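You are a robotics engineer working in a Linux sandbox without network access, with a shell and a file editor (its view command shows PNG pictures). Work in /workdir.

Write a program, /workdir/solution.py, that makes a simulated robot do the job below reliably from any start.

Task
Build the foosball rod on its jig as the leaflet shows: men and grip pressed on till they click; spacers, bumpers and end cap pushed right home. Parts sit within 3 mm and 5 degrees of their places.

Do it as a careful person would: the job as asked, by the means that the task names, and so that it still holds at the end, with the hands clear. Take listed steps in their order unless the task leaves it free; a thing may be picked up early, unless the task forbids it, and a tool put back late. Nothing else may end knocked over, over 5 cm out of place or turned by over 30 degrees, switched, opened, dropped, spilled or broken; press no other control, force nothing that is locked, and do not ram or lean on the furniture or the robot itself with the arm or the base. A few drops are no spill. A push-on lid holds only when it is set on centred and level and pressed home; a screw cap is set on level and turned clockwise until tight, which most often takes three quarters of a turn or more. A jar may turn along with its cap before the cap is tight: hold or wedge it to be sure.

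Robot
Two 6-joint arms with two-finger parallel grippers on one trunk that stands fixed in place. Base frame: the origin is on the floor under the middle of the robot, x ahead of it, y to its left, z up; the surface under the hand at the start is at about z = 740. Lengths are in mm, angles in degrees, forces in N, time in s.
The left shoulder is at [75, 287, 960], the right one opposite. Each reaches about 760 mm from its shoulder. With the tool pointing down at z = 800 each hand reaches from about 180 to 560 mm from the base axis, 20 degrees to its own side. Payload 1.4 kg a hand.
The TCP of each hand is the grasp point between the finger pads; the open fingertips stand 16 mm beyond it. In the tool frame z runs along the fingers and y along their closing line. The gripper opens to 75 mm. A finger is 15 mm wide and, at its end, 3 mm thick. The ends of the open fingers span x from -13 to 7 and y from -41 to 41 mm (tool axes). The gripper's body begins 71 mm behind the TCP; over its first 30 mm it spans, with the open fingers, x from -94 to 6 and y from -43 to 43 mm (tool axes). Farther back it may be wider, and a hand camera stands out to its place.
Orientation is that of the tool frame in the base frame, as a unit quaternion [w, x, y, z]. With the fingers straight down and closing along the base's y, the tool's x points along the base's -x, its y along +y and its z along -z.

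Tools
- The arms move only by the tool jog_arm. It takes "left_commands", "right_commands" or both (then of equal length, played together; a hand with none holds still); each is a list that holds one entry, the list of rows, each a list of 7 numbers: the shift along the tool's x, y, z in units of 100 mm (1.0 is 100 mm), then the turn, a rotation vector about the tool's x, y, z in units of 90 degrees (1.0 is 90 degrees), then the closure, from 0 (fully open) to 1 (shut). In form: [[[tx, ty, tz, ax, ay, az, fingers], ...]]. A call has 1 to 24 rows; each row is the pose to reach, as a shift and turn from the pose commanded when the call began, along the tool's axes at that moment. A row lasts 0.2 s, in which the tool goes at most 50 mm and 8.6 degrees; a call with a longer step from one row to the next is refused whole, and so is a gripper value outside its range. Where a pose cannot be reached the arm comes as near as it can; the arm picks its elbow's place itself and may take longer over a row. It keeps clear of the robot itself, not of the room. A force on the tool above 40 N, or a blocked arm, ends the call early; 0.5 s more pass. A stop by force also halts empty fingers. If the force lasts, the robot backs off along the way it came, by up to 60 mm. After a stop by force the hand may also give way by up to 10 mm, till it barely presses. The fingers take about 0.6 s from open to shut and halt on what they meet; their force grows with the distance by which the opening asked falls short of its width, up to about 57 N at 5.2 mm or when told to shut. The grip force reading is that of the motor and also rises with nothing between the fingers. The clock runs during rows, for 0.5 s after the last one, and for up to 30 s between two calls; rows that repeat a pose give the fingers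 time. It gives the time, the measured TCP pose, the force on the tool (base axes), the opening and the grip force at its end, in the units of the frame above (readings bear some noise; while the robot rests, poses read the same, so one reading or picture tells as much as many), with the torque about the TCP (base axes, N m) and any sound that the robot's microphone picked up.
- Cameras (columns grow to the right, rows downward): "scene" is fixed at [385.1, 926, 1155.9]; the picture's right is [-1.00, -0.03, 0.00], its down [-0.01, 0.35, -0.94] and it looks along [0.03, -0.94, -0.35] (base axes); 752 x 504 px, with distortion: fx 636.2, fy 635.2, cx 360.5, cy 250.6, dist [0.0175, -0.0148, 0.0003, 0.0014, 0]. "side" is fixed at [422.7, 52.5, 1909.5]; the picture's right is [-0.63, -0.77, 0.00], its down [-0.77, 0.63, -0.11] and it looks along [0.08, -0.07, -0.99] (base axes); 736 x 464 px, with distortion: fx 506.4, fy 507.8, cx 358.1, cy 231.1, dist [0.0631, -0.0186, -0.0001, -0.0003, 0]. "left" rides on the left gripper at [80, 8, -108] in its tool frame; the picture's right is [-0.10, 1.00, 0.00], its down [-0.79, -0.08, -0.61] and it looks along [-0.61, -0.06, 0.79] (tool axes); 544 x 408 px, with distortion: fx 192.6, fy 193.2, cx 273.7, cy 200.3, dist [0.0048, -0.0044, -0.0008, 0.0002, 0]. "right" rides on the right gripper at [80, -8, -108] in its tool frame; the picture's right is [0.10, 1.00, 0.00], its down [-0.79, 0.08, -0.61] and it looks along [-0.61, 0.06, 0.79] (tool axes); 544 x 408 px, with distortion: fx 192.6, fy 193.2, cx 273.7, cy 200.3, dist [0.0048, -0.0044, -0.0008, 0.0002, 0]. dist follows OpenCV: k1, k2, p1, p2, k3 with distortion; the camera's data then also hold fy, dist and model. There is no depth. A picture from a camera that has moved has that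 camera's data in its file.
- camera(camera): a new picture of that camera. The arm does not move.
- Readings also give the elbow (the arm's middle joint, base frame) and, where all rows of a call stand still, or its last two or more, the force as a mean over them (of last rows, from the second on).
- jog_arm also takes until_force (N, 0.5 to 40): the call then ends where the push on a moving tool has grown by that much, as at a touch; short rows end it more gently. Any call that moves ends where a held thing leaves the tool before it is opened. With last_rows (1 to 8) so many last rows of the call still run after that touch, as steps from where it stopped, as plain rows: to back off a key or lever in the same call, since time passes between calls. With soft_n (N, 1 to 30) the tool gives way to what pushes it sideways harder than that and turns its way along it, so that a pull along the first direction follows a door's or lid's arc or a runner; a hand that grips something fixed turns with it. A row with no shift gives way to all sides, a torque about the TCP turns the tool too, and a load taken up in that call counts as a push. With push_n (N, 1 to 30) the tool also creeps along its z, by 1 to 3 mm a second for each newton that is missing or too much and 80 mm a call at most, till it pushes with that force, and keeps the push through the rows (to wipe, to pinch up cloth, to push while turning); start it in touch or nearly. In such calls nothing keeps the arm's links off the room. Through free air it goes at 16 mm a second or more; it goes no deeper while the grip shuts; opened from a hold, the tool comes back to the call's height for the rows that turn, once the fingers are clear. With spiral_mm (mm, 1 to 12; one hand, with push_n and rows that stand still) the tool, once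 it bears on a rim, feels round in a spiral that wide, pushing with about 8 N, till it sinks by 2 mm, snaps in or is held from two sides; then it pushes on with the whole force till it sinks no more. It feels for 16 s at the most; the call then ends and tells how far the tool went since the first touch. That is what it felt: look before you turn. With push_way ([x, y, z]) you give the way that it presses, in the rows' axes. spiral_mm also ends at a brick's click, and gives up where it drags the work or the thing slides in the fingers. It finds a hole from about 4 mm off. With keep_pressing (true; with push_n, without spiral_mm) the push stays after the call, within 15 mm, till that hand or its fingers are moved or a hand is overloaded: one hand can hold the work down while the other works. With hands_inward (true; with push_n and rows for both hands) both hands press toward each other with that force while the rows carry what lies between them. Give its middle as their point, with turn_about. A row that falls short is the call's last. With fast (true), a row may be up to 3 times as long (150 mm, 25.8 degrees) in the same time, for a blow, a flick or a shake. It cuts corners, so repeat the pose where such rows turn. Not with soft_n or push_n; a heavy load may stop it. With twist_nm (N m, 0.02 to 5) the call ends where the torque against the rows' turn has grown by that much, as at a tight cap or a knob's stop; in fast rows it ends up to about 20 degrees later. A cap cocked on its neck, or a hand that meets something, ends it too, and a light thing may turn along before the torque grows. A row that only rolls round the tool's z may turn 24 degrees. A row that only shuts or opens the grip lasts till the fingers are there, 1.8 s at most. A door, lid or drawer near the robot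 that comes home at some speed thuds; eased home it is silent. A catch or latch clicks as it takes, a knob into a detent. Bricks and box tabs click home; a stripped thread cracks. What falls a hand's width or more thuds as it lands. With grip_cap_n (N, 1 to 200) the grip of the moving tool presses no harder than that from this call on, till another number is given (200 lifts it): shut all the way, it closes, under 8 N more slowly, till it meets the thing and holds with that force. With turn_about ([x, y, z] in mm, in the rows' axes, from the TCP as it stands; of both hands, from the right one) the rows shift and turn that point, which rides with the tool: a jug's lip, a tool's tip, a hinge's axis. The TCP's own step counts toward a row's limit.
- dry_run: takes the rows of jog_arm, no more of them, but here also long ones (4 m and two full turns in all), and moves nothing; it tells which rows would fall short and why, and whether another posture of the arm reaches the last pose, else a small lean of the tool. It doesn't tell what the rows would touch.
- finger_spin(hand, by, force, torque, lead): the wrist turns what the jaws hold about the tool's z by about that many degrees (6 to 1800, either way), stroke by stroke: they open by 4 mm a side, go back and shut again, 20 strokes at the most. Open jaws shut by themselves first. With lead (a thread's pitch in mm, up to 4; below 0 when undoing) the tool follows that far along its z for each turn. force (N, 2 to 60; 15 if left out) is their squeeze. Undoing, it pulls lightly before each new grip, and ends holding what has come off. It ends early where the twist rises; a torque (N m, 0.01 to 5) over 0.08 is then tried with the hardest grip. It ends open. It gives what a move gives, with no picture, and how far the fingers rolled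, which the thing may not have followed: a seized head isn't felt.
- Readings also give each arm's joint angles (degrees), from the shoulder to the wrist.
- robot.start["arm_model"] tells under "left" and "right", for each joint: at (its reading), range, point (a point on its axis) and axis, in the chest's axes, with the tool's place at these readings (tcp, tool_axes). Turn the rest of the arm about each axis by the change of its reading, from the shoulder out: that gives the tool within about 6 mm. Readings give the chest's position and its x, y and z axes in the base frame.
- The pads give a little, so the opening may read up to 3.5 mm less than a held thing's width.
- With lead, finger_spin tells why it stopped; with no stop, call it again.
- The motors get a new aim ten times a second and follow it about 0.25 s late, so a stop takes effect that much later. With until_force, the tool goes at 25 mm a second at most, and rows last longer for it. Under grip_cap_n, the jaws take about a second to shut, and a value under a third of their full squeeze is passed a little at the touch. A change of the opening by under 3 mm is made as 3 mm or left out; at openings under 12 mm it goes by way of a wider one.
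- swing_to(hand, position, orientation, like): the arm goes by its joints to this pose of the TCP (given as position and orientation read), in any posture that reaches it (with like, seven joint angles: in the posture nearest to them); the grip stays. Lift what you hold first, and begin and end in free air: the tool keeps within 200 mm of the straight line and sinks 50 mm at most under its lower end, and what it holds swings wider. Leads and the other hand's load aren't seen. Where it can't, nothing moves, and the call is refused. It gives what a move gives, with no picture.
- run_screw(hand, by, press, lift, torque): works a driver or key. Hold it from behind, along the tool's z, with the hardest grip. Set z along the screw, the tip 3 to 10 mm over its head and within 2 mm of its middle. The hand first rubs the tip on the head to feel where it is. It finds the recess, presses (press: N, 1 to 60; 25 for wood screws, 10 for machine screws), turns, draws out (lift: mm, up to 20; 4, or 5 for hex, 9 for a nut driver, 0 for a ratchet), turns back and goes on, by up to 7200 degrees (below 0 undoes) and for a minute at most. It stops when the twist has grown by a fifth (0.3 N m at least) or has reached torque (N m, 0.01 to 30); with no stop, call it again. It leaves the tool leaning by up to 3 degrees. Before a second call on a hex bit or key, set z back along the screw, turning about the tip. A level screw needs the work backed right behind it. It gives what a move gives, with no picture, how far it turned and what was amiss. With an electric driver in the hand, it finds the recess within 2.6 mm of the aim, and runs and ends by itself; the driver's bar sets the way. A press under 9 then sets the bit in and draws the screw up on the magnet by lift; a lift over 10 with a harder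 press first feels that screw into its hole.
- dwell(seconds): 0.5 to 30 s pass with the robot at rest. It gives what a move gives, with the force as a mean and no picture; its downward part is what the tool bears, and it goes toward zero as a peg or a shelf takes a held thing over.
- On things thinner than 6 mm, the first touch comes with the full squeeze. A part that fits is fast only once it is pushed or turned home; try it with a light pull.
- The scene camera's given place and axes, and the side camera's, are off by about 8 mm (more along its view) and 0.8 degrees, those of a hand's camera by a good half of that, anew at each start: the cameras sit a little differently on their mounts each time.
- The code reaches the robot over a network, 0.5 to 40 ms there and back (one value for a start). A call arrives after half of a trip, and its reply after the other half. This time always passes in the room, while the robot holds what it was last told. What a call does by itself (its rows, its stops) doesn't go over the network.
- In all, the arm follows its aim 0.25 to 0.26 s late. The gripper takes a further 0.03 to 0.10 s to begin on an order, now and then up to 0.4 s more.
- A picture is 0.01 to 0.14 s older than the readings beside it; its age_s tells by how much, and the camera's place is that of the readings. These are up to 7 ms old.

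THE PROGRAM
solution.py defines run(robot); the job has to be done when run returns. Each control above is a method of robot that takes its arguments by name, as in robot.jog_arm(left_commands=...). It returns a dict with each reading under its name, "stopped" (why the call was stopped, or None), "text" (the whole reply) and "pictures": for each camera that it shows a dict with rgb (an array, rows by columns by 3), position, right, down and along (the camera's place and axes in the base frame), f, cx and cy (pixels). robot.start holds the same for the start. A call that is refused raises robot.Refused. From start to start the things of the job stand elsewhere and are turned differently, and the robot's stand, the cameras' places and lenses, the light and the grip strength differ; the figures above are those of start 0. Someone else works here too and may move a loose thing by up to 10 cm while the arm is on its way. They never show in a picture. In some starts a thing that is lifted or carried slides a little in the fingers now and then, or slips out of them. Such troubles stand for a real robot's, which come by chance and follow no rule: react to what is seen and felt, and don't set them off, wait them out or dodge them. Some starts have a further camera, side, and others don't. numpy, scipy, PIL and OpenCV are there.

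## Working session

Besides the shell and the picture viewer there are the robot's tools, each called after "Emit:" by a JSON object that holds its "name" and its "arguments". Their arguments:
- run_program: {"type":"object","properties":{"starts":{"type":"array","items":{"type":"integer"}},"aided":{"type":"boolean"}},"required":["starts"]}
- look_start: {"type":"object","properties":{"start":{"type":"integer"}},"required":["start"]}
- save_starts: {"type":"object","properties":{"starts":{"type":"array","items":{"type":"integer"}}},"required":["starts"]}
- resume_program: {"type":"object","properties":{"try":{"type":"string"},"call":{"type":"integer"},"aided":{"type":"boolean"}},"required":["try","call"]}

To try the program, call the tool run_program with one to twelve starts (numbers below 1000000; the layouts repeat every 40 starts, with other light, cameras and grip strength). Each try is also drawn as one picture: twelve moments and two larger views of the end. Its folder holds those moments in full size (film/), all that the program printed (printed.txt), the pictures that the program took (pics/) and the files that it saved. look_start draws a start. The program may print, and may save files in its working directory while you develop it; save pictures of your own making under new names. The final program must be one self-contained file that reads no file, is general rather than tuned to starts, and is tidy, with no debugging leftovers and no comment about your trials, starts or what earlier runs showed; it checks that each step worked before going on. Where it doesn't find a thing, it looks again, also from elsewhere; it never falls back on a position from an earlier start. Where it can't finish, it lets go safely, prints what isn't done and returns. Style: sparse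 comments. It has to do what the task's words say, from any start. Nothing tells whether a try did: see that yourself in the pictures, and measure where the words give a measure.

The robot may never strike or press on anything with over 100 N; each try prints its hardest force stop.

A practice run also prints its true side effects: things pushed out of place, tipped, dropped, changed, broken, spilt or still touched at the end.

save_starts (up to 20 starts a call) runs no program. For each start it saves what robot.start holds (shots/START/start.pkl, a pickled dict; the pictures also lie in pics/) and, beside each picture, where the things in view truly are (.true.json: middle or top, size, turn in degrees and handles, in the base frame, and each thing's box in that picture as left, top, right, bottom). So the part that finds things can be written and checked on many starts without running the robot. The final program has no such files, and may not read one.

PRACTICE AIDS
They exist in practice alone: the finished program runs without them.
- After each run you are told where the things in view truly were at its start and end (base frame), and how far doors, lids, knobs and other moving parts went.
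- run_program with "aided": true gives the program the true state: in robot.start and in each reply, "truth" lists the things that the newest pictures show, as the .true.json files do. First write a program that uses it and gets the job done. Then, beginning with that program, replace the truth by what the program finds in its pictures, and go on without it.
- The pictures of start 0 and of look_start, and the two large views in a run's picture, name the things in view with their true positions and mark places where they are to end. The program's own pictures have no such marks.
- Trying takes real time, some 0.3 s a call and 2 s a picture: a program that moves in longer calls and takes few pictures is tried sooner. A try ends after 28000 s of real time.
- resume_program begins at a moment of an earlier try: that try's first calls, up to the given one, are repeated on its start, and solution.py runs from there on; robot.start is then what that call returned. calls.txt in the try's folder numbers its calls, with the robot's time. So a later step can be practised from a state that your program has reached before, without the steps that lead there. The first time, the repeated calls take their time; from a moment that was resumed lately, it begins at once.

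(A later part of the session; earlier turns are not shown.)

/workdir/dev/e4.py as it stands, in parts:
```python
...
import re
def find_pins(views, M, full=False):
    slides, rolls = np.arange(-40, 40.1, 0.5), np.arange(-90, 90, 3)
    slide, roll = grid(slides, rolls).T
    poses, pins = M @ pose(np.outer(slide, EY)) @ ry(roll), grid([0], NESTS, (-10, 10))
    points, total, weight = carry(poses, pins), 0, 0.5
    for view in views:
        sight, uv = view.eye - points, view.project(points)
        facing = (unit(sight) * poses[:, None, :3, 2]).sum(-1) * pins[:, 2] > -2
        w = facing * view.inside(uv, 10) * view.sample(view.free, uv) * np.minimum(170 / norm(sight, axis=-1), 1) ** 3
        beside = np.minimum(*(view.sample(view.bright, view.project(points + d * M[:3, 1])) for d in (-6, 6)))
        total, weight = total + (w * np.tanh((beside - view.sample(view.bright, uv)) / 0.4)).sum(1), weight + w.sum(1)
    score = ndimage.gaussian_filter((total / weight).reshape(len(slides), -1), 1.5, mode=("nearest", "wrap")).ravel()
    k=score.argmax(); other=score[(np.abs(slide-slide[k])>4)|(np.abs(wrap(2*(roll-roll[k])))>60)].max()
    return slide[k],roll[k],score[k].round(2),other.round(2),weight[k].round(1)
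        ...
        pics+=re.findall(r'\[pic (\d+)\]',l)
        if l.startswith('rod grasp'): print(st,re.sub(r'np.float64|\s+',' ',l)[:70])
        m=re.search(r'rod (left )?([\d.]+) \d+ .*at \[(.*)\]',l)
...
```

View /workdir/v/a.png

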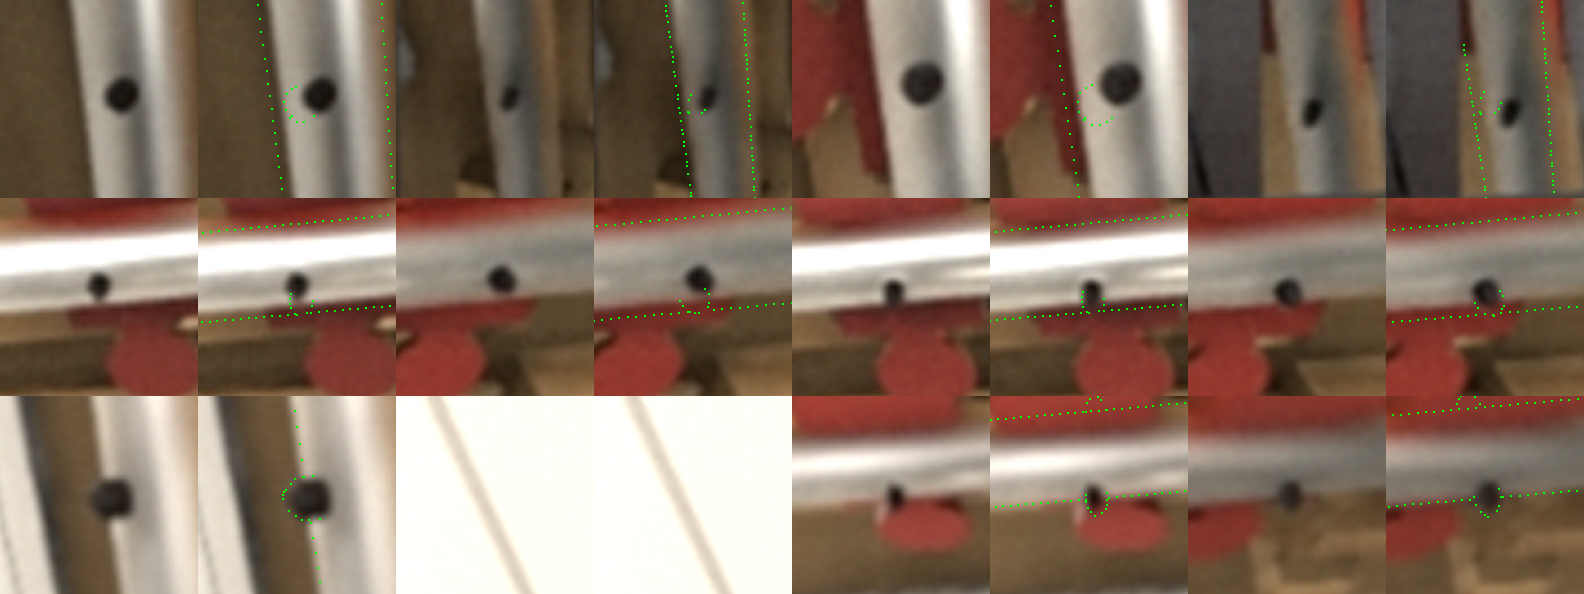

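```bash
cd /workdir; sed -e 's/(-10, 10))/(-RP, RP))/' -e "s/print('  ',pics\[-2:\].*/print('  ',pics[-1],m[1] or '    ',g[[0,1,2,4]],*(find_pins(views,fit.move@M,RP)[:3] for RP in (9,8.3)))/" -e 's/M, full=False/M, RP/' -e 's/        if m:/        if m and (m[1] or "at [ 8" in l):/' -e "/rod grasp/d" dev/e4.py > dev/e4b.py; python3 dev/e4b.py 2 3 4 7 9 10 11 15 16 | sed 's/np.float64//g'
```

```text
   249      [ 85.3  -0.8 -17.6   0.2] ((0.0), (-21.0), (0.67)) ((-0.5), (-21.0), (0.64))
   252      [ 86.2  -1.4 -17.4   0.2] ((-1.0), (-30.0), (0.63)) ((-1.5), (-30.0), (0.55))
   278 left  [-0.3  1.  -0.6 -2.3] ((1.0), (-3.0), (0.73)) ((1.0), (0.0), (0.72))
   216      [ 84.    0.3 -18.2  -0.8] ((0.5), (-3.0), (0.73)) ((0.5), (0.0), (0.73))
   219      [ 84.1   0.2 -18.2  -0.9] ((0.0), (-9.0), (0.73)) ((0.0), (-3.0), (0.73))
   245 left  [-0.2  0.5 -0.3 -2. ] ((0.5), (-3.0), (0.75)) ((0.5), (0.0), (0.77))
   214      [ 84.8  -0.5 -17.2   0.2] ((0.5), (-15.0), (0.58)) ((0.0), (-15.0), (0.61))
   217      [ 85.1  -0.7 -17.2   0.2] ((0.5), (-18.0), (0.61)) ((0.5), (-18.0), (0.65))
   243 left  [-0.2  0.  -1.3 -3.2] ((-0.5), (-9.0), (0.65)) ((-0.5), (-6.0), (0.65))
   514      [ 83.9  -0.  -18.3  -0.5] ((0.0), (-6.0), (0.7)) ((0.0), (0.0), (0.71))
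   517      [ 84.1   0.2 -18.4  -0.6] ((0.0), (-9.0), (0.7)) ((0.0), (-3.0), (0.71))
   547 left  [-0.  -0.9 -0.4 -1.1] ((-1.0), (0.0), (0.71)) ((-1.0), (3.0), (0.7))
   187      [ 84.6  -0.2 -17.6   0.1] ((0.0), (-3.0), (0.56)) ((0.0), (3.0), (0.57))
   190      [ 84.5  -0.4 -17.3   0.1] ((-0.5), (-12.0), (0.52)) ((-0.5), (-6.0), (0.53))
   238 left  [-0.3 -0.4 -0.1  1.8] ((0.0), (0.0), (0.6)) ((-0.5), (3.0), (0.61))
   314      [ 83.9   0.2 -18.7  -0.5] ((0.5), (-6.0), (0.59)) ((0.5), (0.0), (0.59))
   317      [ 84.    0.3 -18.7  -0.7] ((0.5), (30.0), (0.59)) ((0.5), (0.0), (0.58))
   353 left  [ 0.3  1.  -1.2 -5.3] ((1.0), (-9.0), (0.47)) ((0.5), (-6.0), (0.37))
   248      [ 85.3   0.1 -17.6   0.2] ((0.0), (-15.0), (0.65)) ((0.0), (-15.0), (0.66))
   251      [ 85.4   0.8 -17.6   0.1] ((0.5), (-15.0), (0.69)) ((0.5), (-15.0), (0.69))
   284 left  [  0.2  -2.8   4.7 -10.9] ((-3.0), (-15.0), (0.79)) ((-3.0), (-15.0), (0.79))
   339 left  [ 0.9  0.9  1.2 -1.7] ((1.0), (-6.0), (0.7)) ((1.0), (-6.0), (0.73))
   231      [ 84.    0.2 -18.6  -0.8] ((0.5), (-3.0), (0.77)) ((0.0), (0.0), (0.76))
   234      [ 84.1   0.1 -18.6  -1. ] ((0.5), (-6.0), (0.76)) ((0.0), (-3.0), (0.76))
   273 left  [-0.2  0.1 -0.2 -1.2] ((0.0), (-18.0), (0.7)) ((0.0), (-15.0), (0.75))
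   296      [ 85.1   0.8 -16.8  -0.3] ((0.5), (-15.0), (0.68)) ((0.5), (-12.0), (0.72))
   299      [ 83.8   0.2 -17.9  -0.6] ((0.0), (0.0), (0.76)) ((0.0), (0.0), (0.77))
   327 left  [-0.3  0.2 -0.7 -2.5] ((0.5), (-18.0), (0.7)) ((0.5), (-15.0), (0.73))
```

```bash
cd /workdir; wc -l src/*.py; cat src/a_base.py src/b_vision.py
```

```text
   154 src/a_base.py
   297 src/b_vision.py
    95 src/c_shapes.py
   216 src/d_arm.py
   174 src/e_plan.py
   326 src/f_find.py
   249 src/g_job.py
   480 src/h_steps.py
  1991 total
"""Builds the foosball rod on its jig with two soft arms, guided by edge fits of known shapes."""
import functools
import itertools

import cv2
import numpy as np
from scipy import ndimage
from scipy.linalg import block_diag
from scipy.optimize import linear_sum_assignment
from scipy.spatial import ConvexHull
from scipy.spatial.transform import Rotation

EX, EY, EZ = np.eye(3)
ORIGIN = np.zeros(3)
SIDE = {"left": 1, "right": -1}
norm = np.linalg.norm


class Trouble(Exception):
    """A step did not go as it should."""


# ---------------------------------------------------------------- poses (mm, degrees; also in stacks)

def turn(vector):
    vector = np.radians(np.asarray(vector, float))
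    return Rotation.from_rotvec(vector.reshape(-1, 3)).as_matrix().reshape(vector.shape + (3,))


def rotvec(R):
    return np.degrees(Rotation.from_matrix(R[..., :3, :3].reshape(-1, 3, 3)).as_rotvec()).reshape(R.shape[:-2] + (3,))


def pose(p=ORIGIN, R=np.eye(3)):
    p = np.asarray(p, float)
    M = np.zeros(np.broadcast_shapes(p.shape[:-1], R.shape[:-2]) + (4, 4))
    M[..., :3, :3], M[..., :3, 3], M[..., 3, 3] = R[..., :3, :3], p, 1
    return M


def spin(axis, angle):
    return pose(R=turn(np.multiply.outer(angle, axis)))


def rx(angle):
    return spin(EX, angle)


def ry(angle):
    return spin(EY, angle)


def rz(angle):
    return spin(EZ, angle)


def place(M):
    return M[..., :3, 3]


def inv(M):
    R = np.swapaxes(M[..., :3, :3], -1, -2)
    return pose(-(R @ M[..., :3, 3:])[..., 0], R)


def carry(M, points):
    points = np.asarray(points, float)
    return points @ np.swapaxes(M[..., :3, :3], -1, -2) + (place(M) if points.ndim == 1 else place(M)[..., None, :])


def shifted(M, d):
    return pose(place(M) + d, M)


def twist(x, centre):
    """The motion that shifts by x[:3] and turns by x[3:] about centre."""
    R = turn(x[..., 3:6])
    return pose(centre + x[..., :3] - R @ centre, R)


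def gap(A, B):
    """Shift and turn, in world axes, that take pose B to pose A."""
    return np.concatenate([place(A) - place(B), rotvec(A @ inv(B))], -1)


def nudged(M, x):
    x = np.asarray(x, float)
    return pose(place(M) + x[..., :3], turn(x[..., 3:]) @ M[..., :3, :3])


def unit(v):
    return v / np.maximum(norm(v, axis=-1, keepdims=True), 1e-9)


def angle(x, y):
    return np.degrees(np.arctan2(y, x))


def wrap(a):
    return (a + 180) % 360 - 180


def cos(a):
    return np.cos(np.radians(a))


def sin(a):
    return np.sin(np.radians(a))


def spread(shift, tilt, axes=np.eye(3)):
    """Covariance of a twist from its standard deviations along the given axes."""
    A = np.kron(np.eye(2), axes[:3, :3])
    return A @ np.diag(np.r_[np.broadcast_to(shift, 3), np.broadcast_to(tilt, 3)] ** 2) @ A.T


def grid(*axes):
    return np.array(list(itertools.product(*axes)), float)


DOWN = ry(180)

# ---------------------------------------------------------------- arm kinematics

LIMITS = np.array([[-140, 140], [-80, 112], [20, 170], [-86, 86], [6, 174], [-116, 116]])


def links(q, s):
    """Frames of the six joints and of the tool, in the base frame; s is 1 for the left arm, -1 for the right."""
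    q = np.moveaxis(q, -1, 0)
    steps = (pose([60, 300 * s, 960], rz(-s * q[0])), pose([20, 0, 0], ry(q[1])), pose([0, 0, 264], ry(q[2] - 90)),
             pose([245, 0, 60], ry(q[3])), pose([74, 0, 0], rz(s * (q[4] - 90))), pose([35.3, 0, 0], rx(-s * q[5])),
             pose([131, 0, -44], ry(90)))
    return list(itertools.accumulate(steps, np.matmul))


def joint_axes(frames, s):
    return np.stack([F[..., :3, :3] @ a for F, a in zip(frames, (-s * EZ, EY, EY, EY, s * EZ, -s * EX))], -2)


def joints(M, s):
    """Joint angles, elbow up, for a tool pose, and the mm of reach to spare."""
    wx, wy, wz = np.moveaxis(carry(M, [-44, 0, -166.3]) - [60, 300 * s, 960], -1, 0)
    yaw = angle(wx, wy)
    R = rz(-yaw) @ M
    pitch, swing = angle(R[..., 0, 2], -R[..., 2, 2]), np.degrees(np.arcsin(np.clip(R[..., 1, 2], -1, 1)))
    x, z = np.hypot(wx, wy) - 20 - 74 * cos(pitch), wz + 74 * sin(pitch)
    d, fore = np.hypot(x, z), np.hypot(245, 60)
    bend = np.degrees(np.arccos(np.clip((d * d - 264 ** 2 - fore ** 2) / (2 * 264 * fore), -1, 1)))
    shoulder = angle(z, x) - angle(264 + fore * cos(bend), fore * sin(bend))
    elbow = bend + angle(245, 60)
    R = rz(-swing) @ ry(-pitch) @ R
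    return np.stack([-s * yaw, shoulder, elbow, wrap(pitch - shoulder - elbow + 90), 90 + s * swing,
                     -s * angle(R[..., 1, 1], R[..., 2, 1])], -1), 264 + fore - d


# ---------------------------------------------------------------- shapes and their edges

TABLE, WOOD, RED, WHITE, BLACK, STEEL, FINGER = range(7)
CONTRASTS = (BLACK, FINGER), (WHITE,), (RED,), (STEEL,)
SWELL = np.array([0.4, 0.4, 0.3, 1.0])  # pixels by which blur and sheen may shift such edges


def box(x0, x1, y0, y1, z0, z1):
    return grid((x0, x1), (y0, y1), (z0, z1))


def circle(r, z, n=24):
    a = np.arange(n) * 360 / n
    return np.c_[r * cos(a), r * sin(a), np.full(n, float(z))]


def cylinder(r, z0, z1, n=24):
    return np.r_[circle(r, z0, n), circle(r, z1, n)]


class Shape:
    """Convex parts as (corners, material) and flat marks as (corners, normal, material)."""

    def __init__(self, parts, marks=(), step=1.5):
        corners, edges, self.planes = [], [], []
        count = 0
        for points, _ in parts:
            hull = ConvexHull(points)
            n = hull.equations[:, :3]
            self.planes.append(hull.equations[np.unique(np.round(hull.equations, 3) + 0.0, axis=0, return_index=True)[1]])
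            for i, (simplex, others) in enumerate(zip(hull.simplices, hull.neighbors)):
                for k, j in enumerate(others):
                    if j > i and n[i] @ n[j] < 0.9995:
                        edges.append((*(np.delete(simplex, k) + count), *n[i], *n[j], -1))
            corners.append(points)
            count += len(points)
        for points, normal, material in marks:
            edges += [(count + i, count + (i + 1) % len(points), *normal, *normal, material) for i in range(len(points))]
            corners.append(points)
            count += len(points)
        self.parts, self.material = zip(*parts)
        self.corners = np.vstack(corners)
        self.middles = np.array([(p.min(0) + p.max(0)) / 2 for p in self.parts])
        self.radii = np.array([norm(p - c, axis=1).max() for p, c in zip(self.parts, self.middles)])
        self.hull = self.corners[ConvexHull(self.corners).vertices]
        edges = np.array(edges)
        a, b = self.corners[edges[:, :2].T.astype(int)]
        pieces = np.ceil(norm(b - a, axis=1) / step).astype(int)
        which = np.repeat(np.arange(len(edges)), pieces)
        share = np.concatenate([(np.arange(k) + 0.5) / k for k in pieces])[:, None]
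        self.points, self.tangents = a[which] + share * (b - a)[which], unit(b - a)[which]
        self.lengths = (norm(b - a, axis=1) / pieces)[which]
        self.n1, self.n2, self.mark = edges[which, 2:5], edges[which, 5:8], edges[which, 8].astype(int)
        self.smooth = ((self.n1 * self.n2).sum(1) > 0.86) & (self.mark < 0)
        self.lot = np.arange(len(which)) * 0.618034 % 1


def cast(bodies, eye, rays):
    """Distance, material and normal of the first hit of each unit ray on (shape, pose) bodies."""
    best, material, normal = np.full(len(rays), np.inf), np.zeros(len(rays), int), np.tile(EZ, (len(rays), 1))
    for shape, M in bodies:
        start, local = (eye - place(M)) @ M[:3, :3], rays @ M[:3, :3]
        to = shape.middles - start
        near = (to ** 2).sum(1) - np.maximum(local @ to.T, 0) ** 2 < shape.radii ** 2
        for k in np.flatnonzero(near.any(0)):
            i, planes = np.flatnonzero(near[:, k]), shape.planes[k]
            slope = local[i] @ planes[:, :3].T + 1e-12
            t = -(planes[:, :3] @ start + planes[:, 3]) / slope
            entries = np.where(slope < 0, t, -np.inf)
            entry = entries.max(1)
            hit = (entry > 0) & (entry < np.where(slope > 0, t, np.inf).min(1)) & (entry < best[i])
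            i = i[hit]
            best[i], material[i], normal[i] = entry[hit], shape.material[k], planes[entries[hit].argmax(1), :3] @ M[:3, :3].T
    return best, material, normal


class View:
    """A picture with its lens, the camera's pose, the bodies in its way and the channels in which edges are sought."""

    def __init__(self, picture):
        self.rgb = picture["rgb"]
        self.f = np.array([picture["f"], picture.get("fy", picture["f"])])
        self.c = np.array([picture["cx"], picture["cy"]])
        self.dist = np.asarray(picture.get("dist", np.zeros(5)), float)
        u, _, v = np.linalg.svd(np.array([picture["right"], picture["down"], picture["along"]]).T)
        self.pose = pose(picture["position"], u @ v)
        self.size = np.array(self.rgb.shape[1::-1])
        self.hand = []
        r, g, b = np.moveaxis(cv2.GaussianBlur(self.rgb.astype(np.float32), (0, 0), 0.6), 2, 0)
        self.light = (r + g + b) / 3
        level = np.percentile(self.light, 70)
        self.bright = np.log(self.light + 0.6 * level)
        self.red = (r - 1.6 * g + 0.6 * b) / (r + 0.15 * level)
        self.warm = (r - b) / (self.light + 0.4 * level)
        self.blue = np.log(b + 0.6 * level)
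        gx, gy = (cv2.Sobel(self.bright, cv2.CV_32F, *d) / 8 for d in ((1, 0), (0, 1)))
        self.grain = [cv2.GaussianBlur(c / (gx * gx + gy * gy + 0.02 ** 2), (0, 0), 1.5) for c in (gx * gx - gy * gy, 2 * gx * gy)]

    @property
    def eye(self):
        return place(self.pose)

    def free(self):
        """1 at the pixels that the hand doesn't hide."""
        return 1 - cv2.dilate(self.outline(self.hand), np.ones((5, 5))).astype(np.float32)

    def project(self, points):
        p = (points - self.eye) @ self.pose[:3, :3]
        z = np.maximum(p[..., 2], 1e-3)
        x, y = np.clip(p[..., 0] / z, -2.5, 2.5), np.clip(p[..., 1] / z, -2.5, 2.5)
        k1, k2, p1, p2, k3 = self.dist
        s = np.minimum(x * x + y * y, 1.1 * ((self.size / self.f / 2) ** 2).sum())
        radial = 1 + s * (k1 + s * (k2 + s * k3))
        return np.stack([x * radial + 2 * p1 * x * y + p2 * (s + 2 * x * x),
                         y * radial + 2 * p2 * x * y + p1 * (s + 2 * y * y)], -1) * self.f + self.c

    def rays(self, pixels):
        K = np.array([[self.f[0], 0, self.c[0]], [0, self.f[1], self.c[1]], [0, 0, 1]])
        xy = cv2.undistortPoints(np.asarray(pixels, float).reshape(-1, 1, 2), K, self.dist)[:, 0]
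        return unit(np.c_[xy, np.ones(len(xy))]) @ self.pose[:3, :3].T

    def on_plane(self, pixels, z):
        d = self.rays(pixels)
        return self.eye + d * ((z - self.eye[2]) / np.minimum(d[:, 2], -1e-3))[:, None]

    def inside(self, pixels, margin=2):
        return ((pixels > margin) & (pixels < self.size - 1 - margin)).all(-1)

    def sample(self, channel, pixels):
        count = pixels.size // 2
        rows = np.resize(pixels.astype(np.float32), (count // 1024 + 1, 1024, 2))
        values = cv2.remap(channel, rows, None, cv2.INTER_LINEAR, borderMode=cv2.BORDER_REPLICATE)
        return values.ravel()[:count].reshape(pixels.shape[:-1])

    def lined_up(self, pixels, across):
        """From -1 to 1, how well the picture's lines at those pixels have the given normals."""
        u, v = np.moveaxis(across, -1, 0)
        a, b = (self.sample(channel, pixels) for channel in self.grain)
        return (a * (u * u - v * v) + b * 2 * u * v) * self.inside(pixels)

    def outline(self, bodies):
        """The pixels that the bodies cover."""
        mask = np.zeros(self.rgb.shape[:2], np.uint8)
        for shape, M in bodies:
            for part in shape.parts:
                points = carry(M, part)
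                if ((points - self.eye) @ self.pose[:3, 2]).min() > 1:
                    cv2.fillConvexPoly(mask, cv2.convexHull(np.round(self.project(points) * 8).astype(np.int32)), 1, shift=3)
        return mask


class Edges:
    """The visible edge points of some bodies, with the material on either side of each."""

    def __init__(self, view, bodies, others=(), spacing=2.5, most=900):
        eye, found = view.eye, []
        for shape, M in bodies:
            to_eye = carry(inv(M), eye) - shape.points
            a, b = (shape.n1 * to_eye).sum(1) > 0, (shape.n2 * to_eye).sum(1) > 0
            i = np.flatnonzero(np.where(shape.smooth, a != b, a | b))
            p = carry(M, shape.points[i])
            uv = view.project(p)
            along = view.project(p + 0.2 * shape.tangents[i] @ M[:3, :3].T) - uv
            size = norm(along, axis=1) * 5 * shape.lengths[i]
            keep = view.inside(uv) & ((p - eye) @ view.pose[:3, 2] > 15)
            found.append(np.c_[p, uv, unit(along), shape.lot[i] / (size + 1e-9), shape.mark[i]][keep])
        found = np.vstack(found)
        found = found[found[:, 7] < 1 / spacing]
        found = found[np.argsort(found[:, 7])[:most * 4]]
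        everything = [*bodies, *others, *view.hand]
        depth = norm(found[:, :3] - eye, axis=1)
        found = found[cast(everything, eye, unit(found[:, :3] - eye))[0] > depth - 0.35][:int(most * 1.5)]
        uv, across, mark = found[:, 3:5], found[:, [6, 5]] * [1, -1], found[:, 8].astype(int)
        sides, keep = np.zeros((len(found), 2), int), np.zeros(len(found), bool)
        if len(found):
            (t0, m0, n0), (t1, m1, n1) = (cast(everything, eye, view.rays(uv + s * across)) for s in (-0.8, 0.8))
            jump = np.abs(np.minimum(t0, 1e4) - np.minimum(t1, 1e4)) > 0.06 * norm(found[:, :3] - eye, axis=1)
            # Marks run anticlockwise round their normal, which tells the side they lie on.
            sides = np.c_[m0, np.where(mark >= 0, mark, m1)]
            keep = (m0 != m1) | ((n0 * n1).sum(1) < 0.85) | jump | (mark >= 0)
            keep &= ~np.isin(sides, (BLACK, FINGER)).all(1)
        keep &= np.cumsum(keep) <= most
        self.view, self.points, self.uv, self.across, self.sides = view, found[keep, :3], uv[keep], across[keep], sides[keep]

    def slopes(self, centre):
        """Pixels that each point moves across its edge per unit of twist about centre."""
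        view = self.view
        p = carry(inv(view.pose), self.points)
        n = self.across * view.f
        g = np.c_[n, -(n * p[:, :2]).sum(1) / p[:, 2]] / p[:, 2:] @ view.pose[:3, :3].T
        return np.c_[g, np.radians(np.cross(self.points - centre, g))]

    def swells(self):
        """Pixels that each point moves when the thing of each contrast looks a pixel fatter than it is."""
        side = np.stack([np.isin(self.sides, materials).astype(int) @ [1, -1] for materials in CONTRASTS], 1)
        return side * (np.cumsum(side != 0, 1) == 1)

    def strengths(self, offsets):
        """How much like its edge the picture is at each of the half-pixel offsets across it."""
        view = self.view
        t = np.r_[offsets[0] - 0.5, offsets, offsets[-1] + 0.5]
        pixels = self.uv[:, None] + t[:, None] * self.across[:, None]
        along = self.across[:, None, ::-1] * [1, -1]

        def rise(channel, rows):
            v = sum(view.sample(channel, pixels[rows] + k * along[rows]) for k in (-1, 0, 1)) / 3
            return v[:, 2:] - v[:, :-2]

        out = np.zeros((len(pixels), len(offsets)), np.float32)
        sides = self.swells()
        for side, channel, scale in zip(sides.T, (view.bright, view.blue, view.red, view.warm), (0.07, -0.1, -0.05, 0.06)):
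            rows = side != 0
            if rows.any():
                out[rows] = np.maximum(rise(channel, rows) * side[rows, None] / scale, 0)
        rows = ~sides.any(1)
        if rows.any():
            out[rows] = np.abs(rise(view.bright, rows)) / 0.035
        return out * view.inside(pixels[:, 1:-1], 0)


def peaks(edges, reach=4):
    """Offsets and weights of the edge-like peaks across each point, of no weight where there is none."""
    t = np.arange(-reach - 0.5, reach + 1, 0.5)
    s = np.vstack([e.strengths(t) for e in edges])
    a, b, c = s[:, :-2], s[:, 1:-1], s[:, 2:]
    top = (b > a) & (b >= c) & (b > 0.2)
    return t[1:-1] + 0.25 * (a - c) / np.minimum(a - 2 * b + c, -1e-6) * top, top * b ** 2 / (1 + b ** 1.5)


def search(edges, J, cov, rng):
    """The twist within the prior that lays most edge points on edges, by narrowing random trials."""
    some = rng.permutation(len(J))[:400]
    root = np.linalg.cholesky(cov + 1e-8 * np.eye(6))
    J = (J[some] @ root).astype(np.float32)
    wide = np.percentile(norm(J, axis=1), 80)
    if wide < 0.7:
        return np.zeros(6)
    reach = min(np.ceil(3 * wide) + 2, 70)
    t = np.arange(-reach, reach + 0.5, 0.5)
    s = np.vstack([e.strengths(t) for e in edges])[some] ** 2
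    s = s / (1 + s)
    s = s - ndimage.uniform_filter1d(s, 31, axis=1, mode="nearest") * 0.7
    rows = np.arange(len(s)) * len(t)
    trials, scale = rng.standard_normal((4000, 6)) * 1.2, 1.0
    for _ in range(9):
        scale *= 0.6
        blur = max(1.0, wide * scale * 0.6)
        smooth = ndimage.gaussian_filter1d(s, blur, axis=1, mode="constant").ravel() * blur ** 0.5
        at = np.clip((trials.astype(np.float32) @ J.T - t[0]) * 2 + 0.5, 0, len(t) - 1).astype(np.int32)
        best = trials[np.argsort(0.4 * (trials ** 2).sum(1) - smooth[at + rows].sum(1))[:40]]
        if wide * scale < 0.3:
            break
        a, b, c = best[rng.integers(40, size=(3, 1200))]
        trials = np.r_[best, a + (b - c) * 0.5 + rng.standard_normal((1200, 6)) * scale * 0.3]
    return root @ best[0]


class Fit:
    """Moves bodies as one, within a prior on their twist about centre, till their edges match the views."""

    def __init__(self, views, bodies, centre, cov, others=(), riders=(), most=900, seek=True):
        rng = np.random.default_rng(0)
        prior = np.linalg.inv(cov + 1e-8 * np.eye(6))
        x, swell, info, left = np.zeros(6), np.zeros(4), prior, cov
        for stage in range(0 if seek else 2, 4):
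            M = twist(x, centre)
            edges = [Edges(view, [(s, M @ P) for s, P in bodies], [*others, *((s, M @ P) for s, P in riders)], most=most)
                     for view in views]
            J = np.vstack([e.slopes(centre + x[:3]) for e in edges])
            self.count, self.score = len(J), 0.0
            if self.count < 12:
                break
            if stage < 2:
                x = x + search(edges, J, left, rng)
                left = np.linalg.inv(prior + J.T @ J / len(J) / 2.5 ** 2)
                continue
            offsets, weights = peaks(edges)
            J, d = np.c_[J, np.vstack([e.swells() for e in edges])], np.r_[np.zeros(6), swell]
            for sigma in (1.5, 1.2, 0.9, 0.7) if stage == 2 else (0.8, 0.6, 0.6):
                w = weights * np.exp(-0.5 * ((offsets - (J @ d)[:, None]) / sigma) ** 2)
                aim, w = (w * offsets).sum(1) / (w.sum(1) + 1e-9), w.sum(1) / (w.sum(1) + 0.35)
                # Neighbouring points err together, so many of them count for few.
                k = w / (0.8 ** 2 + 0.002 * len(w))
                info = block_diag(prior, np.diag(SWELL ** -2)) + J.T @ (J * k[:, None])
                d = np.linalg.solve(info, J.T @ (k * aim) - np.r_[prior @ x, np.zeros(4)])
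            x, swell, self.score = x + d[:6], d[6:], w.mean()
        self.x, self.move, self.cov = x, twist(x, centre), np.linalg.inv(info)[:6, :6]
        self.swell = swell  #D
        self.surprise = float(np.sqrt(x @ prior @ x))


def best_fit(views, bodies, centre, cov, others=(), most=500):
    """The better of a fit close to where the bodies are thought to be and one after a search."""
    return max((Fit(views, bodies, centre, cov * share, others, most=most) for share in (0.25, 1)), key=lambda fit: fit.score)
```

```bash
cd /workdir; cat src/c_shapes.py src/d_arm.py
```

```text
# ---------------------------------------------------------------- the things, in the jig's frame
# Its origin is on the table under the middle nest; x points to the men's heads and y along the rod.

TABLE_EDGE = -246
NESTS = np.arange(-240.0, 241, 120)
AXIS = 47.4
ROD_END = 465.0
ROD_REST = pose([84, 0, 30])
ENDS = {"left": "cap", "right": "grip"}
HOMES = {"spacer": 260, "bumper": 275, "cap": 456, "grip": 441.5}
CRADLES = {"spacer": (-185, 365, 28.6), "bumper": (-185, 420, 29), "cap": (-121, 395, 28.2), "grip": (-121, 395, 30.6)}


def jig_shape():
    parts = [box(-85.1, 49.1, -279.8, 279.8, 0, 11.1), box(74.3, 93.7, -288, 288, 0, 4)]
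    screws = [(x, y, 11.4) for x in (-70.4, 34.4) for y in (-180, 180)]
    for y in NESTS:
        nest = [box(-21.2, 19.1, -14.9, 14.9, 11, 33.4), box(-72, -60.3, -10.9, 10.9, 11, 40.2),
                box(-24.1, -21.2, -19, 19, 11, 36.5), box(19.1, 21.9, -19, 19, 11, 36.5)]
        nest += [box(*x, s * 16.2, s * 19, 11, 36.5) for x in ((-21.2, -12.7), (12.1, 19.1)) for s in (-1, 1)]
        parts += [p + [0, y, 0] for p in nest]
    for s in (-1, 1):
        parts.append(box(-197.3, -110.6, s * 350.3, s * 439.8, 0, 3.3))
        screws += [(-155.4, s * y, 3.6) for y in (365, 425)]
        for t in (-1, 1):
            parts += [box(84 + t * 7.7, 84 + t * 19.4, s * 288, s * 312, 0, 30.4),
                      box(-185 + t * 8, -185 + t * 10.5, s * 356.5, s * 373.5, 3.3, 17.6),
                      box(-185 + t * 8, -185 + t * 10.5, s * 406.3, s * 433.7, 3.3, 17.6),
                      box(-121 + t * 7, -121 + t * 9.5, 379, 411, 3.3, 17.6) if s > 0 else
                      box(-121 + t * 7.5, -121 + t * 10, -438.5, -351, 3.3, 16.3)]
    return Shape([(p, WOOD) for p in parts], [(circle(3.3, 0, 12) + at, EZ, STEEL) for at in screws])


def rod_shape():
    parts = [(carry(rx(-90), cylinder(7.95, y, y + 155)), STEEL) for y in np.arange(-ROD_END, ROD_END, 155)]
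    pin = np.r_[cylinder(2, -10.5, 10.5, 12), cylinder(0.8, -12.5, 12.5, 12)]
    return Shape(parts + [(pin + [0, y, 0], BLACK) for y in NESTS])


def shell_shape(striped):
    """Half a man, lying as it is fitted, with its origin where the rod's axis will pass."""
    arc = [(8.27 * cos(a), -8.27 * sin(a)) for a in (0, 30, 60, 90)]
    sections = []
    for s, end in ((-1, -20.05), (1, 18.2)):
        sections.append([(end, 0), (s * 8.27, 0), (s * 8.27, -14), (end, -14)])
        sections += [[(s * x0, z0), (s * x1, z1), (s * x1, -14), (s * x0, -14)] for (x0, z0), (x1, z1) in zip(arc, arc[1:])]
    parts = [np.array([(x, y, z) for x, z in section for y in (-15.07, 15.07)]) for section in sections]
    head = np.vstack([circle(cos(e), -sin(e), 20) for e in (0, 22, 45, 67)] + [-EZ])
    parts += [np.r_[grid([-20.05], (-11.8, 11.8), (-8.8, 0)), grid([-55.6], (-7.4, 7.4), (-5.5, 0))],
              box(-75.8, -55.6, -10.8, 10.8, -6.3, 0), box(18.2, 24, -5.1, 5.1, -4.6, 0), head * [10.7, 10.7, 8.5] + [29.9, 0, 0]]
    marks = [(circle(2.5, -8, 12), EZ, BLACK), (circle(2.5, -14, 12)[::-1], -EZ, BLACK)]
    if striped:
        marks += [(grid(x, (-13.9, 13.9), [-14])[[0, 1, 3, 2]], -EZ, WHITE) for x in ((-15.2, -7.6), (6.75, 14.4))]
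    M = rx(180 * striped)
    return Shape([(carry(M, p), RED) for p in parts], [(carry(M, p), carry(M, n), m) for p, n, m in marks])


def tube_shape(radius, half, material, bore=0, back=0.0, front=0.0, squash=1.0):
    """A ring or sleeve with its mouth toward z, chamfered at the back and the front and squashed along its y."""
    outer = np.array([circle(radius - back, -half), circle(radius, back - half), circle(radius, half - front), circle(radius - front, half)])
    inner = cylinder(bore, -half, half).reshape(2, 24, 3)
    parts = [np.r_[outer[:, np.arange(k, k + 3) % 24].reshape(-1, 3), inner[:, [k, (k + 2) % 24]].reshape(-1, 3)]
             for k in range(0, 24, 2)] if bore else [outer.reshape(-1, 3)]
    shape = Shape([(p * [1, squash, 1], material) for p in parts])
    shape.radius, shape.half, shape.bore = radius, half, bore
    return shape


JIG, ROD = jig_shape(), rod_shape()
TUBES = {"spacer": (13.5, 5, WHITE, 8.5), "bumper": (13.6, 10, BLACK, 8.3, 1.2, 1.2),
         "cap": (12.4, 13, BLACK, 0, 2.2), "grip": (16.1, 57, BLACK, 0, 3.5)}
SHAPES = {"rod": ROD, "plain": shell_shape(False), "striped": shell_shape(True), **{k: tube_shape(*v) for k, v in TUBES.items()}}
FOOT, HEAD = -75.8, 40.6
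MIDDLES = {"plain": np.array([-17.6, 0, -7]), "striped": np.array([-17.6, 0, 7])}

# Sections of a finger in the tool's frame: z, x of its back edge, thickness.
SECTIONS = np.array([[16, -6.2, 1.7], [-13, -27.2, 7], [-48, -48, 21.6]])


def finger_shape(s):
    cuts = [np.array([(7, 0.2, z), (x, 0.2, z), (7, t, z), (x, t if z > 0 else t / 2, z)]) * [1, s, 1] for z, x, t in SECTIONS]
    return Shape([(np.r_[a, b], FINGER) for a, b in zip(cuts, cuts[1:])])


FINGERS = {s: finger_shape(s) for s in (-1, 1)}
SLIDER = Shape([(box(-70, 7, -14, 14, -75, -48), FINGER)])
PALM = Shape([(box(-94, 7, -43, 43, -101, -65), FINGER)])


def hand_bodies(M, width):
    """The two fingers, then the rest of the gripper."""
    return ([(FINGERS[s], M @ pose([0, s * width / 2, 0])) for s in (-1, 1)]
            + [(SLIDER, M @ pose([0, s * (width / 2 + 13.5), 0])) for s in (-1, 1)] + [(PALM, M)])


# ---------------------------------------------------------------- one arm

# Base shift and tilt, joint offsets, joint sag, tool error, and the error that is left at this posture.
ARM_ERRORS = np.r_[25, 25, 15, 0.7, 0.7, 1.5, 1, 1, 1, 3, 3, 3, 0, 0.2, 0.3, 0.6, 0.3, 0.3,
                   1.2, 1.2, 1.2, 0.5, 0.5, 0.5, 0.9, 0.9, 0.9, 0.15, 0.15, 0.15]
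STIFFNESS = np.array([80, 80, 80, 10, 10, 10])  # N m a radian
LAG = np.array([0.1, 0.38, 0.06, 0.06, 0.2, 0.1])  # degrees that friction holds each joint back


def between(A, B, count):
    """Poses on the straight way from A to B, without A."""
    return nudged(A, np.outer(np.arange(1, count + 1) / count, gap(B, A)))


class Arm:
    """Moves a hand in the jig's frame, through a model of its readings' errors that pictures keep up to date."""

    def __init__(self, robot, name):
        self.robot, self.name, self.s = robot, name, SIDE[name]
        self.base, self.errors, self.cov = np.eye(4), np.zeros(30), np.diag(ARM_ERRORS ** 2)
        self.read(robot.start)
        self.aim, self.seen_at = self.reading, self.q
        self.opening, self.load = self.width, 0.0
        self.held = self.taken = self.in_hand = None
        self.stay()
        self.told_mount = inv(self.reading) @ View(robot.start["pictures"][name]).pose
        self.mount, self.mount_cov = self.told_mount, spread(4, 0.45)

    def read(self, reply):
        w, *xyz = reply[self.name + "_orientation"]
        self.reading = pose(reply[self.name + "_position"], Rotation.from_quat([*xyz, w]).as_matrix())
        self.width = reply[self.name + "_gripper_width"]
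        self.force = self.base[:3, :3] @ reply.get(self.name + "_mean force", reply[self.name + "_ft_force"])

    @property
    def q(self):
        return joints(self.reading, self.s)[0]

    @property
    def tool(self):
        return self.model(self.q, self.errors)

    @property
    def outward(self):
        """The level direction from the shoulder to the hand."""
        return unit((place(self.goal) - carry(self.base, [60, 300 * self.s, 960])) * [1, 1, 0])

    def sag(self, q):
        """The lever of the hand's weight about each joint."""
        frames = links(q, self.s)
        levers = carry(frames[-1], [-40, 0, -90])[..., None, :] - np.stack([place(F) for F in frames[:6]], -2)
        return (np.cross(EZ, levers) * joint_axes(frames, self.s)).sum(-1) / 150

    def ends(self, x):
        return self.base @ twist(x[..., :6], np.array([60, 300 * self.s, 960])), twist(x[..., 18:24], ORIGIN)

    def model(self, q, x):
        base, tip = self.ends(x)
        return nudged(base @ links(q + x[..., 6:12] + x[..., 12:18] * self.sag(q), self.s)[-1] @ tip, x[..., 24:])

    def solve(self, M):
        """The joint readings at which the tool is truly at M, and the reach to spare."""
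        base, tip = self.ends(self.errors)
        q, spare = joints(inv(base) @ nudged(M, -self.errors[24:]) @ inv(tip), self.s)
        q = q - self.errors[6:12]
        return q - self.errors[12:18] * self.sag(q), spare

    def strain(self, M):
        """A cost that grows near the arm's limits and is infinite beyond them."""
        q, spare = self.solve(M)
        room = np.minimum(q - LIMITS[:, 0], LIMITS[:, 1] - q).min(-1)
        return np.where((room > 0) & (spare > 6), 8 / (spare + 1e-3) + 1 / (room + 1), np.inf)

    # -------- sight

    def view(self):
        view = View(self.robot.camera(camera=self.name)["pictures"][self.name])
        self.reading = view.pose @ inv(self.told_mount)
        return view

    def find_fingers(self, view, width):
        view.pose, bodies = self.mount, hand_bodies(np.eye(4), width)
        fit = Fit([view], bodies[:2], ORIGIN, self.mount_cov, bodies[2:])
        if fit.score > 0.35:
            self.mount, self.mount_cov = inv(fit.move) @ self.mount, fit.cov + spread(0.3, 0.05)

    def pose_view(self, view, q, width):
        tool = self.model(q, self.errors)
        view.pose, view.hand = tool @ self.mount, hand_bodies(tool, width)
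        return tool

    def locate(self, view, q, width, landmarks, others):
        """Corrects the model by how the landmarks lie in a picture taken at the joint readings q."""
        keep = np.r_[np.ones(24), np.full(6, 0.9 * np.exp(-norm(q - self.seen_at) / 25))]
        self.errors, self.seen_at = self.errors * keep, q
        self.cov = self.cov * np.outer(keep, keep) + np.diag(ARM_ERRORS ** 2 * (1 - keep ** 2))
        tool = self.pose_view(view, q, width)
        H = gap(tool, self.model(q, self.errors + np.eye(30) * 0.01)).T / 0.01
        S = H @ self.cov @ H.T
        fit = Fit([view], landmarks, place(tool), S * 1.5, riders=others)
        if fit.score > 0.3:
            gain = self.cov @ H.T @ np.linalg.inv(S)
            for _ in range(3):
                self.errors = self.errors + gain @ gap(self.model(q, self.errors), inv(fit.move) @ tool)
            self.cov = self.cov - gain @ (S - fit.cov / 1.5) @ gain.T
            self.pose_view(view, q, width)
        return fit

    # -------- motion

    def give(self, q, force):
        """How far beyond q the soft joints have to be sent for the tool to press with that force."""
        frames = links(q, self.s)
        point = place(self.in_hand) if self.held and self.held.kind != "rod" else ORIGIN
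        levers = carry(frames[-1], point)[..., None, :] - np.stack([place(F) for F in frames[:6]], -2)
        force = np.asarray(force, float) @ self.base[:3, :3]
        return np.degrees((np.cross(levers, force[..., None, :]) * joint_axes(frames, self.s)).sum(-1) / 1000 / STIFFNESS)

    def strength(self, M, way):
        """The force that way with which the tool can press at M before the arm counts as blocked."""
        return 16.3 / np.abs(self.give(self.solve(M)[0], way)).max(-1)

    def orders(self, poses, force=ORIGIN):
        """The joint angles to ask for on the way through the poses."""
        q = np.clip(self.solve(np.array(poses))[0], *(LIMITS + [-1, 1]).T)
        leads = []
        for step in np.diff(np.r_[[self.asked], q], axis=0):
            self.heading = np.clip(self.heading + step / 0.15, -1, 1)
            leads.append(self.heading * LAG)
        self.goal, self.asked = poses[-1], q[-1]
        return q + leads + self.give(q, force + EZ * self.load) + self.trim

    def inch(self, shifts, point=ORIGIN):
        """Changes of the joint angles that shift a point of the tool a little without the shoulder, which sticks most."""
        tip, q = pose(point), self.q
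        J = gap(self.model(q + np.eye(6) * 0.01, self.errors) @ tip, self.tool @ tip).T * [[100], [100], [100], [120], [120], [120]]
        return shifts @ np.linalg.solve(J.T @ J + np.diag([0.1, 900, 0.1, 0.1, 0.1, 0.1]), J[:3].T).T

    def way(self, M, step=12):
        """Poses on the straight way from where the hand was last sent to M."""
        d = gap(M, self.goal)
        return [*between(self.goal, M, int(max(norm(d[:3]) / step, norm(d[3:]) / 6)) + 1), M]

    def follow(self, poses, force=ORIGIN, wobble=0, **options):
        return play({self: self.orders(poses, force) + wobble}, **options)

    def slide(self, M, step=12, force=ORIGIN):
        return self.follow(self.way(M, step), force)

    def grip(self, opening, force=200):
        return grip([self], opening, force)

    def stay(self):
        """Takes the place where the hand is as the one where it should be."""
        self.goal, self.asked, self.heading, self.trim = self.tool, self.q, np.zeros(6), np.zeros(6)


def play(tracks, **options):
    """Plays joint angles, as many for each arm, as rows. Returns the last reply."""
    arms = list(tracks)
    rows, last = [], np.array([arm.aim for arm in arms])
    for aims in np.stack([links(np.array(tracks[arm]), arm.s)[-1] for arm in arms], 1):
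        step = gap(aims, last)
        count = int(max(norm(step[:, :3], axis=1).max() / 47, norm(step[:, 3:], axis=1).max() / 8.3)) + 1
        rows += [nudged(last, step * (k + 1) / count) for k in range(count)]
        last = aims
    for i in range(0, len(rows), 24):
        commands = {}
        for k, arm in enumerate(arms):
            steps = inv(arm.aim) @ np.array(rows[i:i + 24])[:, k]
            closure = np.full(len(steps), np.clip(1 - arm.opening / 75, 0, 1))
            commands[arm.name + "_commands"] = [np.c_[place(steps) / 100, rotvec(steps) / 90, closure].tolist()]
        reply = arms[0].robot.jog_arm(**commands, **options)
        for arm, aim in zip(arms, rows[i:i + 24][-1]):
            arm.read(reply)
            arm.aim = aim
            if reply["stopped"]:
                arm.aim = arm.reading
                arm.stay()
        if reply["stopped"]:
            print("  STOP", reply["stopped"][:150])  #D
            break
    return reply


def grip(arms, opening, force=200):
    for arm in arms:
        arm.opening = opening
    return play({arm: [joints(arm.aim, arm.s)[0]] for arm in arms}, grip_cap_n=force)


def move(goals, step=12, force=ORIGIN):
    """Takes the hands straight to their goals, in step with each other."""
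    count = max(len(arm.way(M, step)) for arm, M in goals.items()) - 1
    return play({arm: arm.orders([*between(arm.goal, M, count), M], force) for arm, M in goals.items()})


def settle(goals, within, tries=4, point=ORIGIN):
    """Edges the hands on till that point of each is within so many mm, along each axis, of where its goal has it."""
    if max(norm(gap(M, arm.goal) * [1, 1, 1, 3, 3, 3]) for arm, M in goals.items()) > 5:
        move(goals, 6)
    for arm, M in goals.items():
        q = arm.solve(M)[0]
        arm.goal, arm.asked, arm.trim = M, q, arm.trim + arm.asked - q
    for k in range(tries + 1):
        misses = np.array([carry(M, point) - carry(arm.tool, point) for arm, M in goals.items()])
        if k == tries or norm(misses / within, axis=1).max() < 1:
            break
        for arm, miss in zip(goals, misses):
            arm.trim = np.clip(arm.trim + arm.inch(np.clip(miss, -5, 5) * (0.8 if k == 0 else 0.6), point), -5, 5)
        play({arm: arm.orders([M]) for arm, M in goals.items()})
    print("    settle", k, misses.round(1).tolist())  #D
    if np.abs(misses).max() > 14:
        raise Trouble("the hand doesn't get where it should")
```

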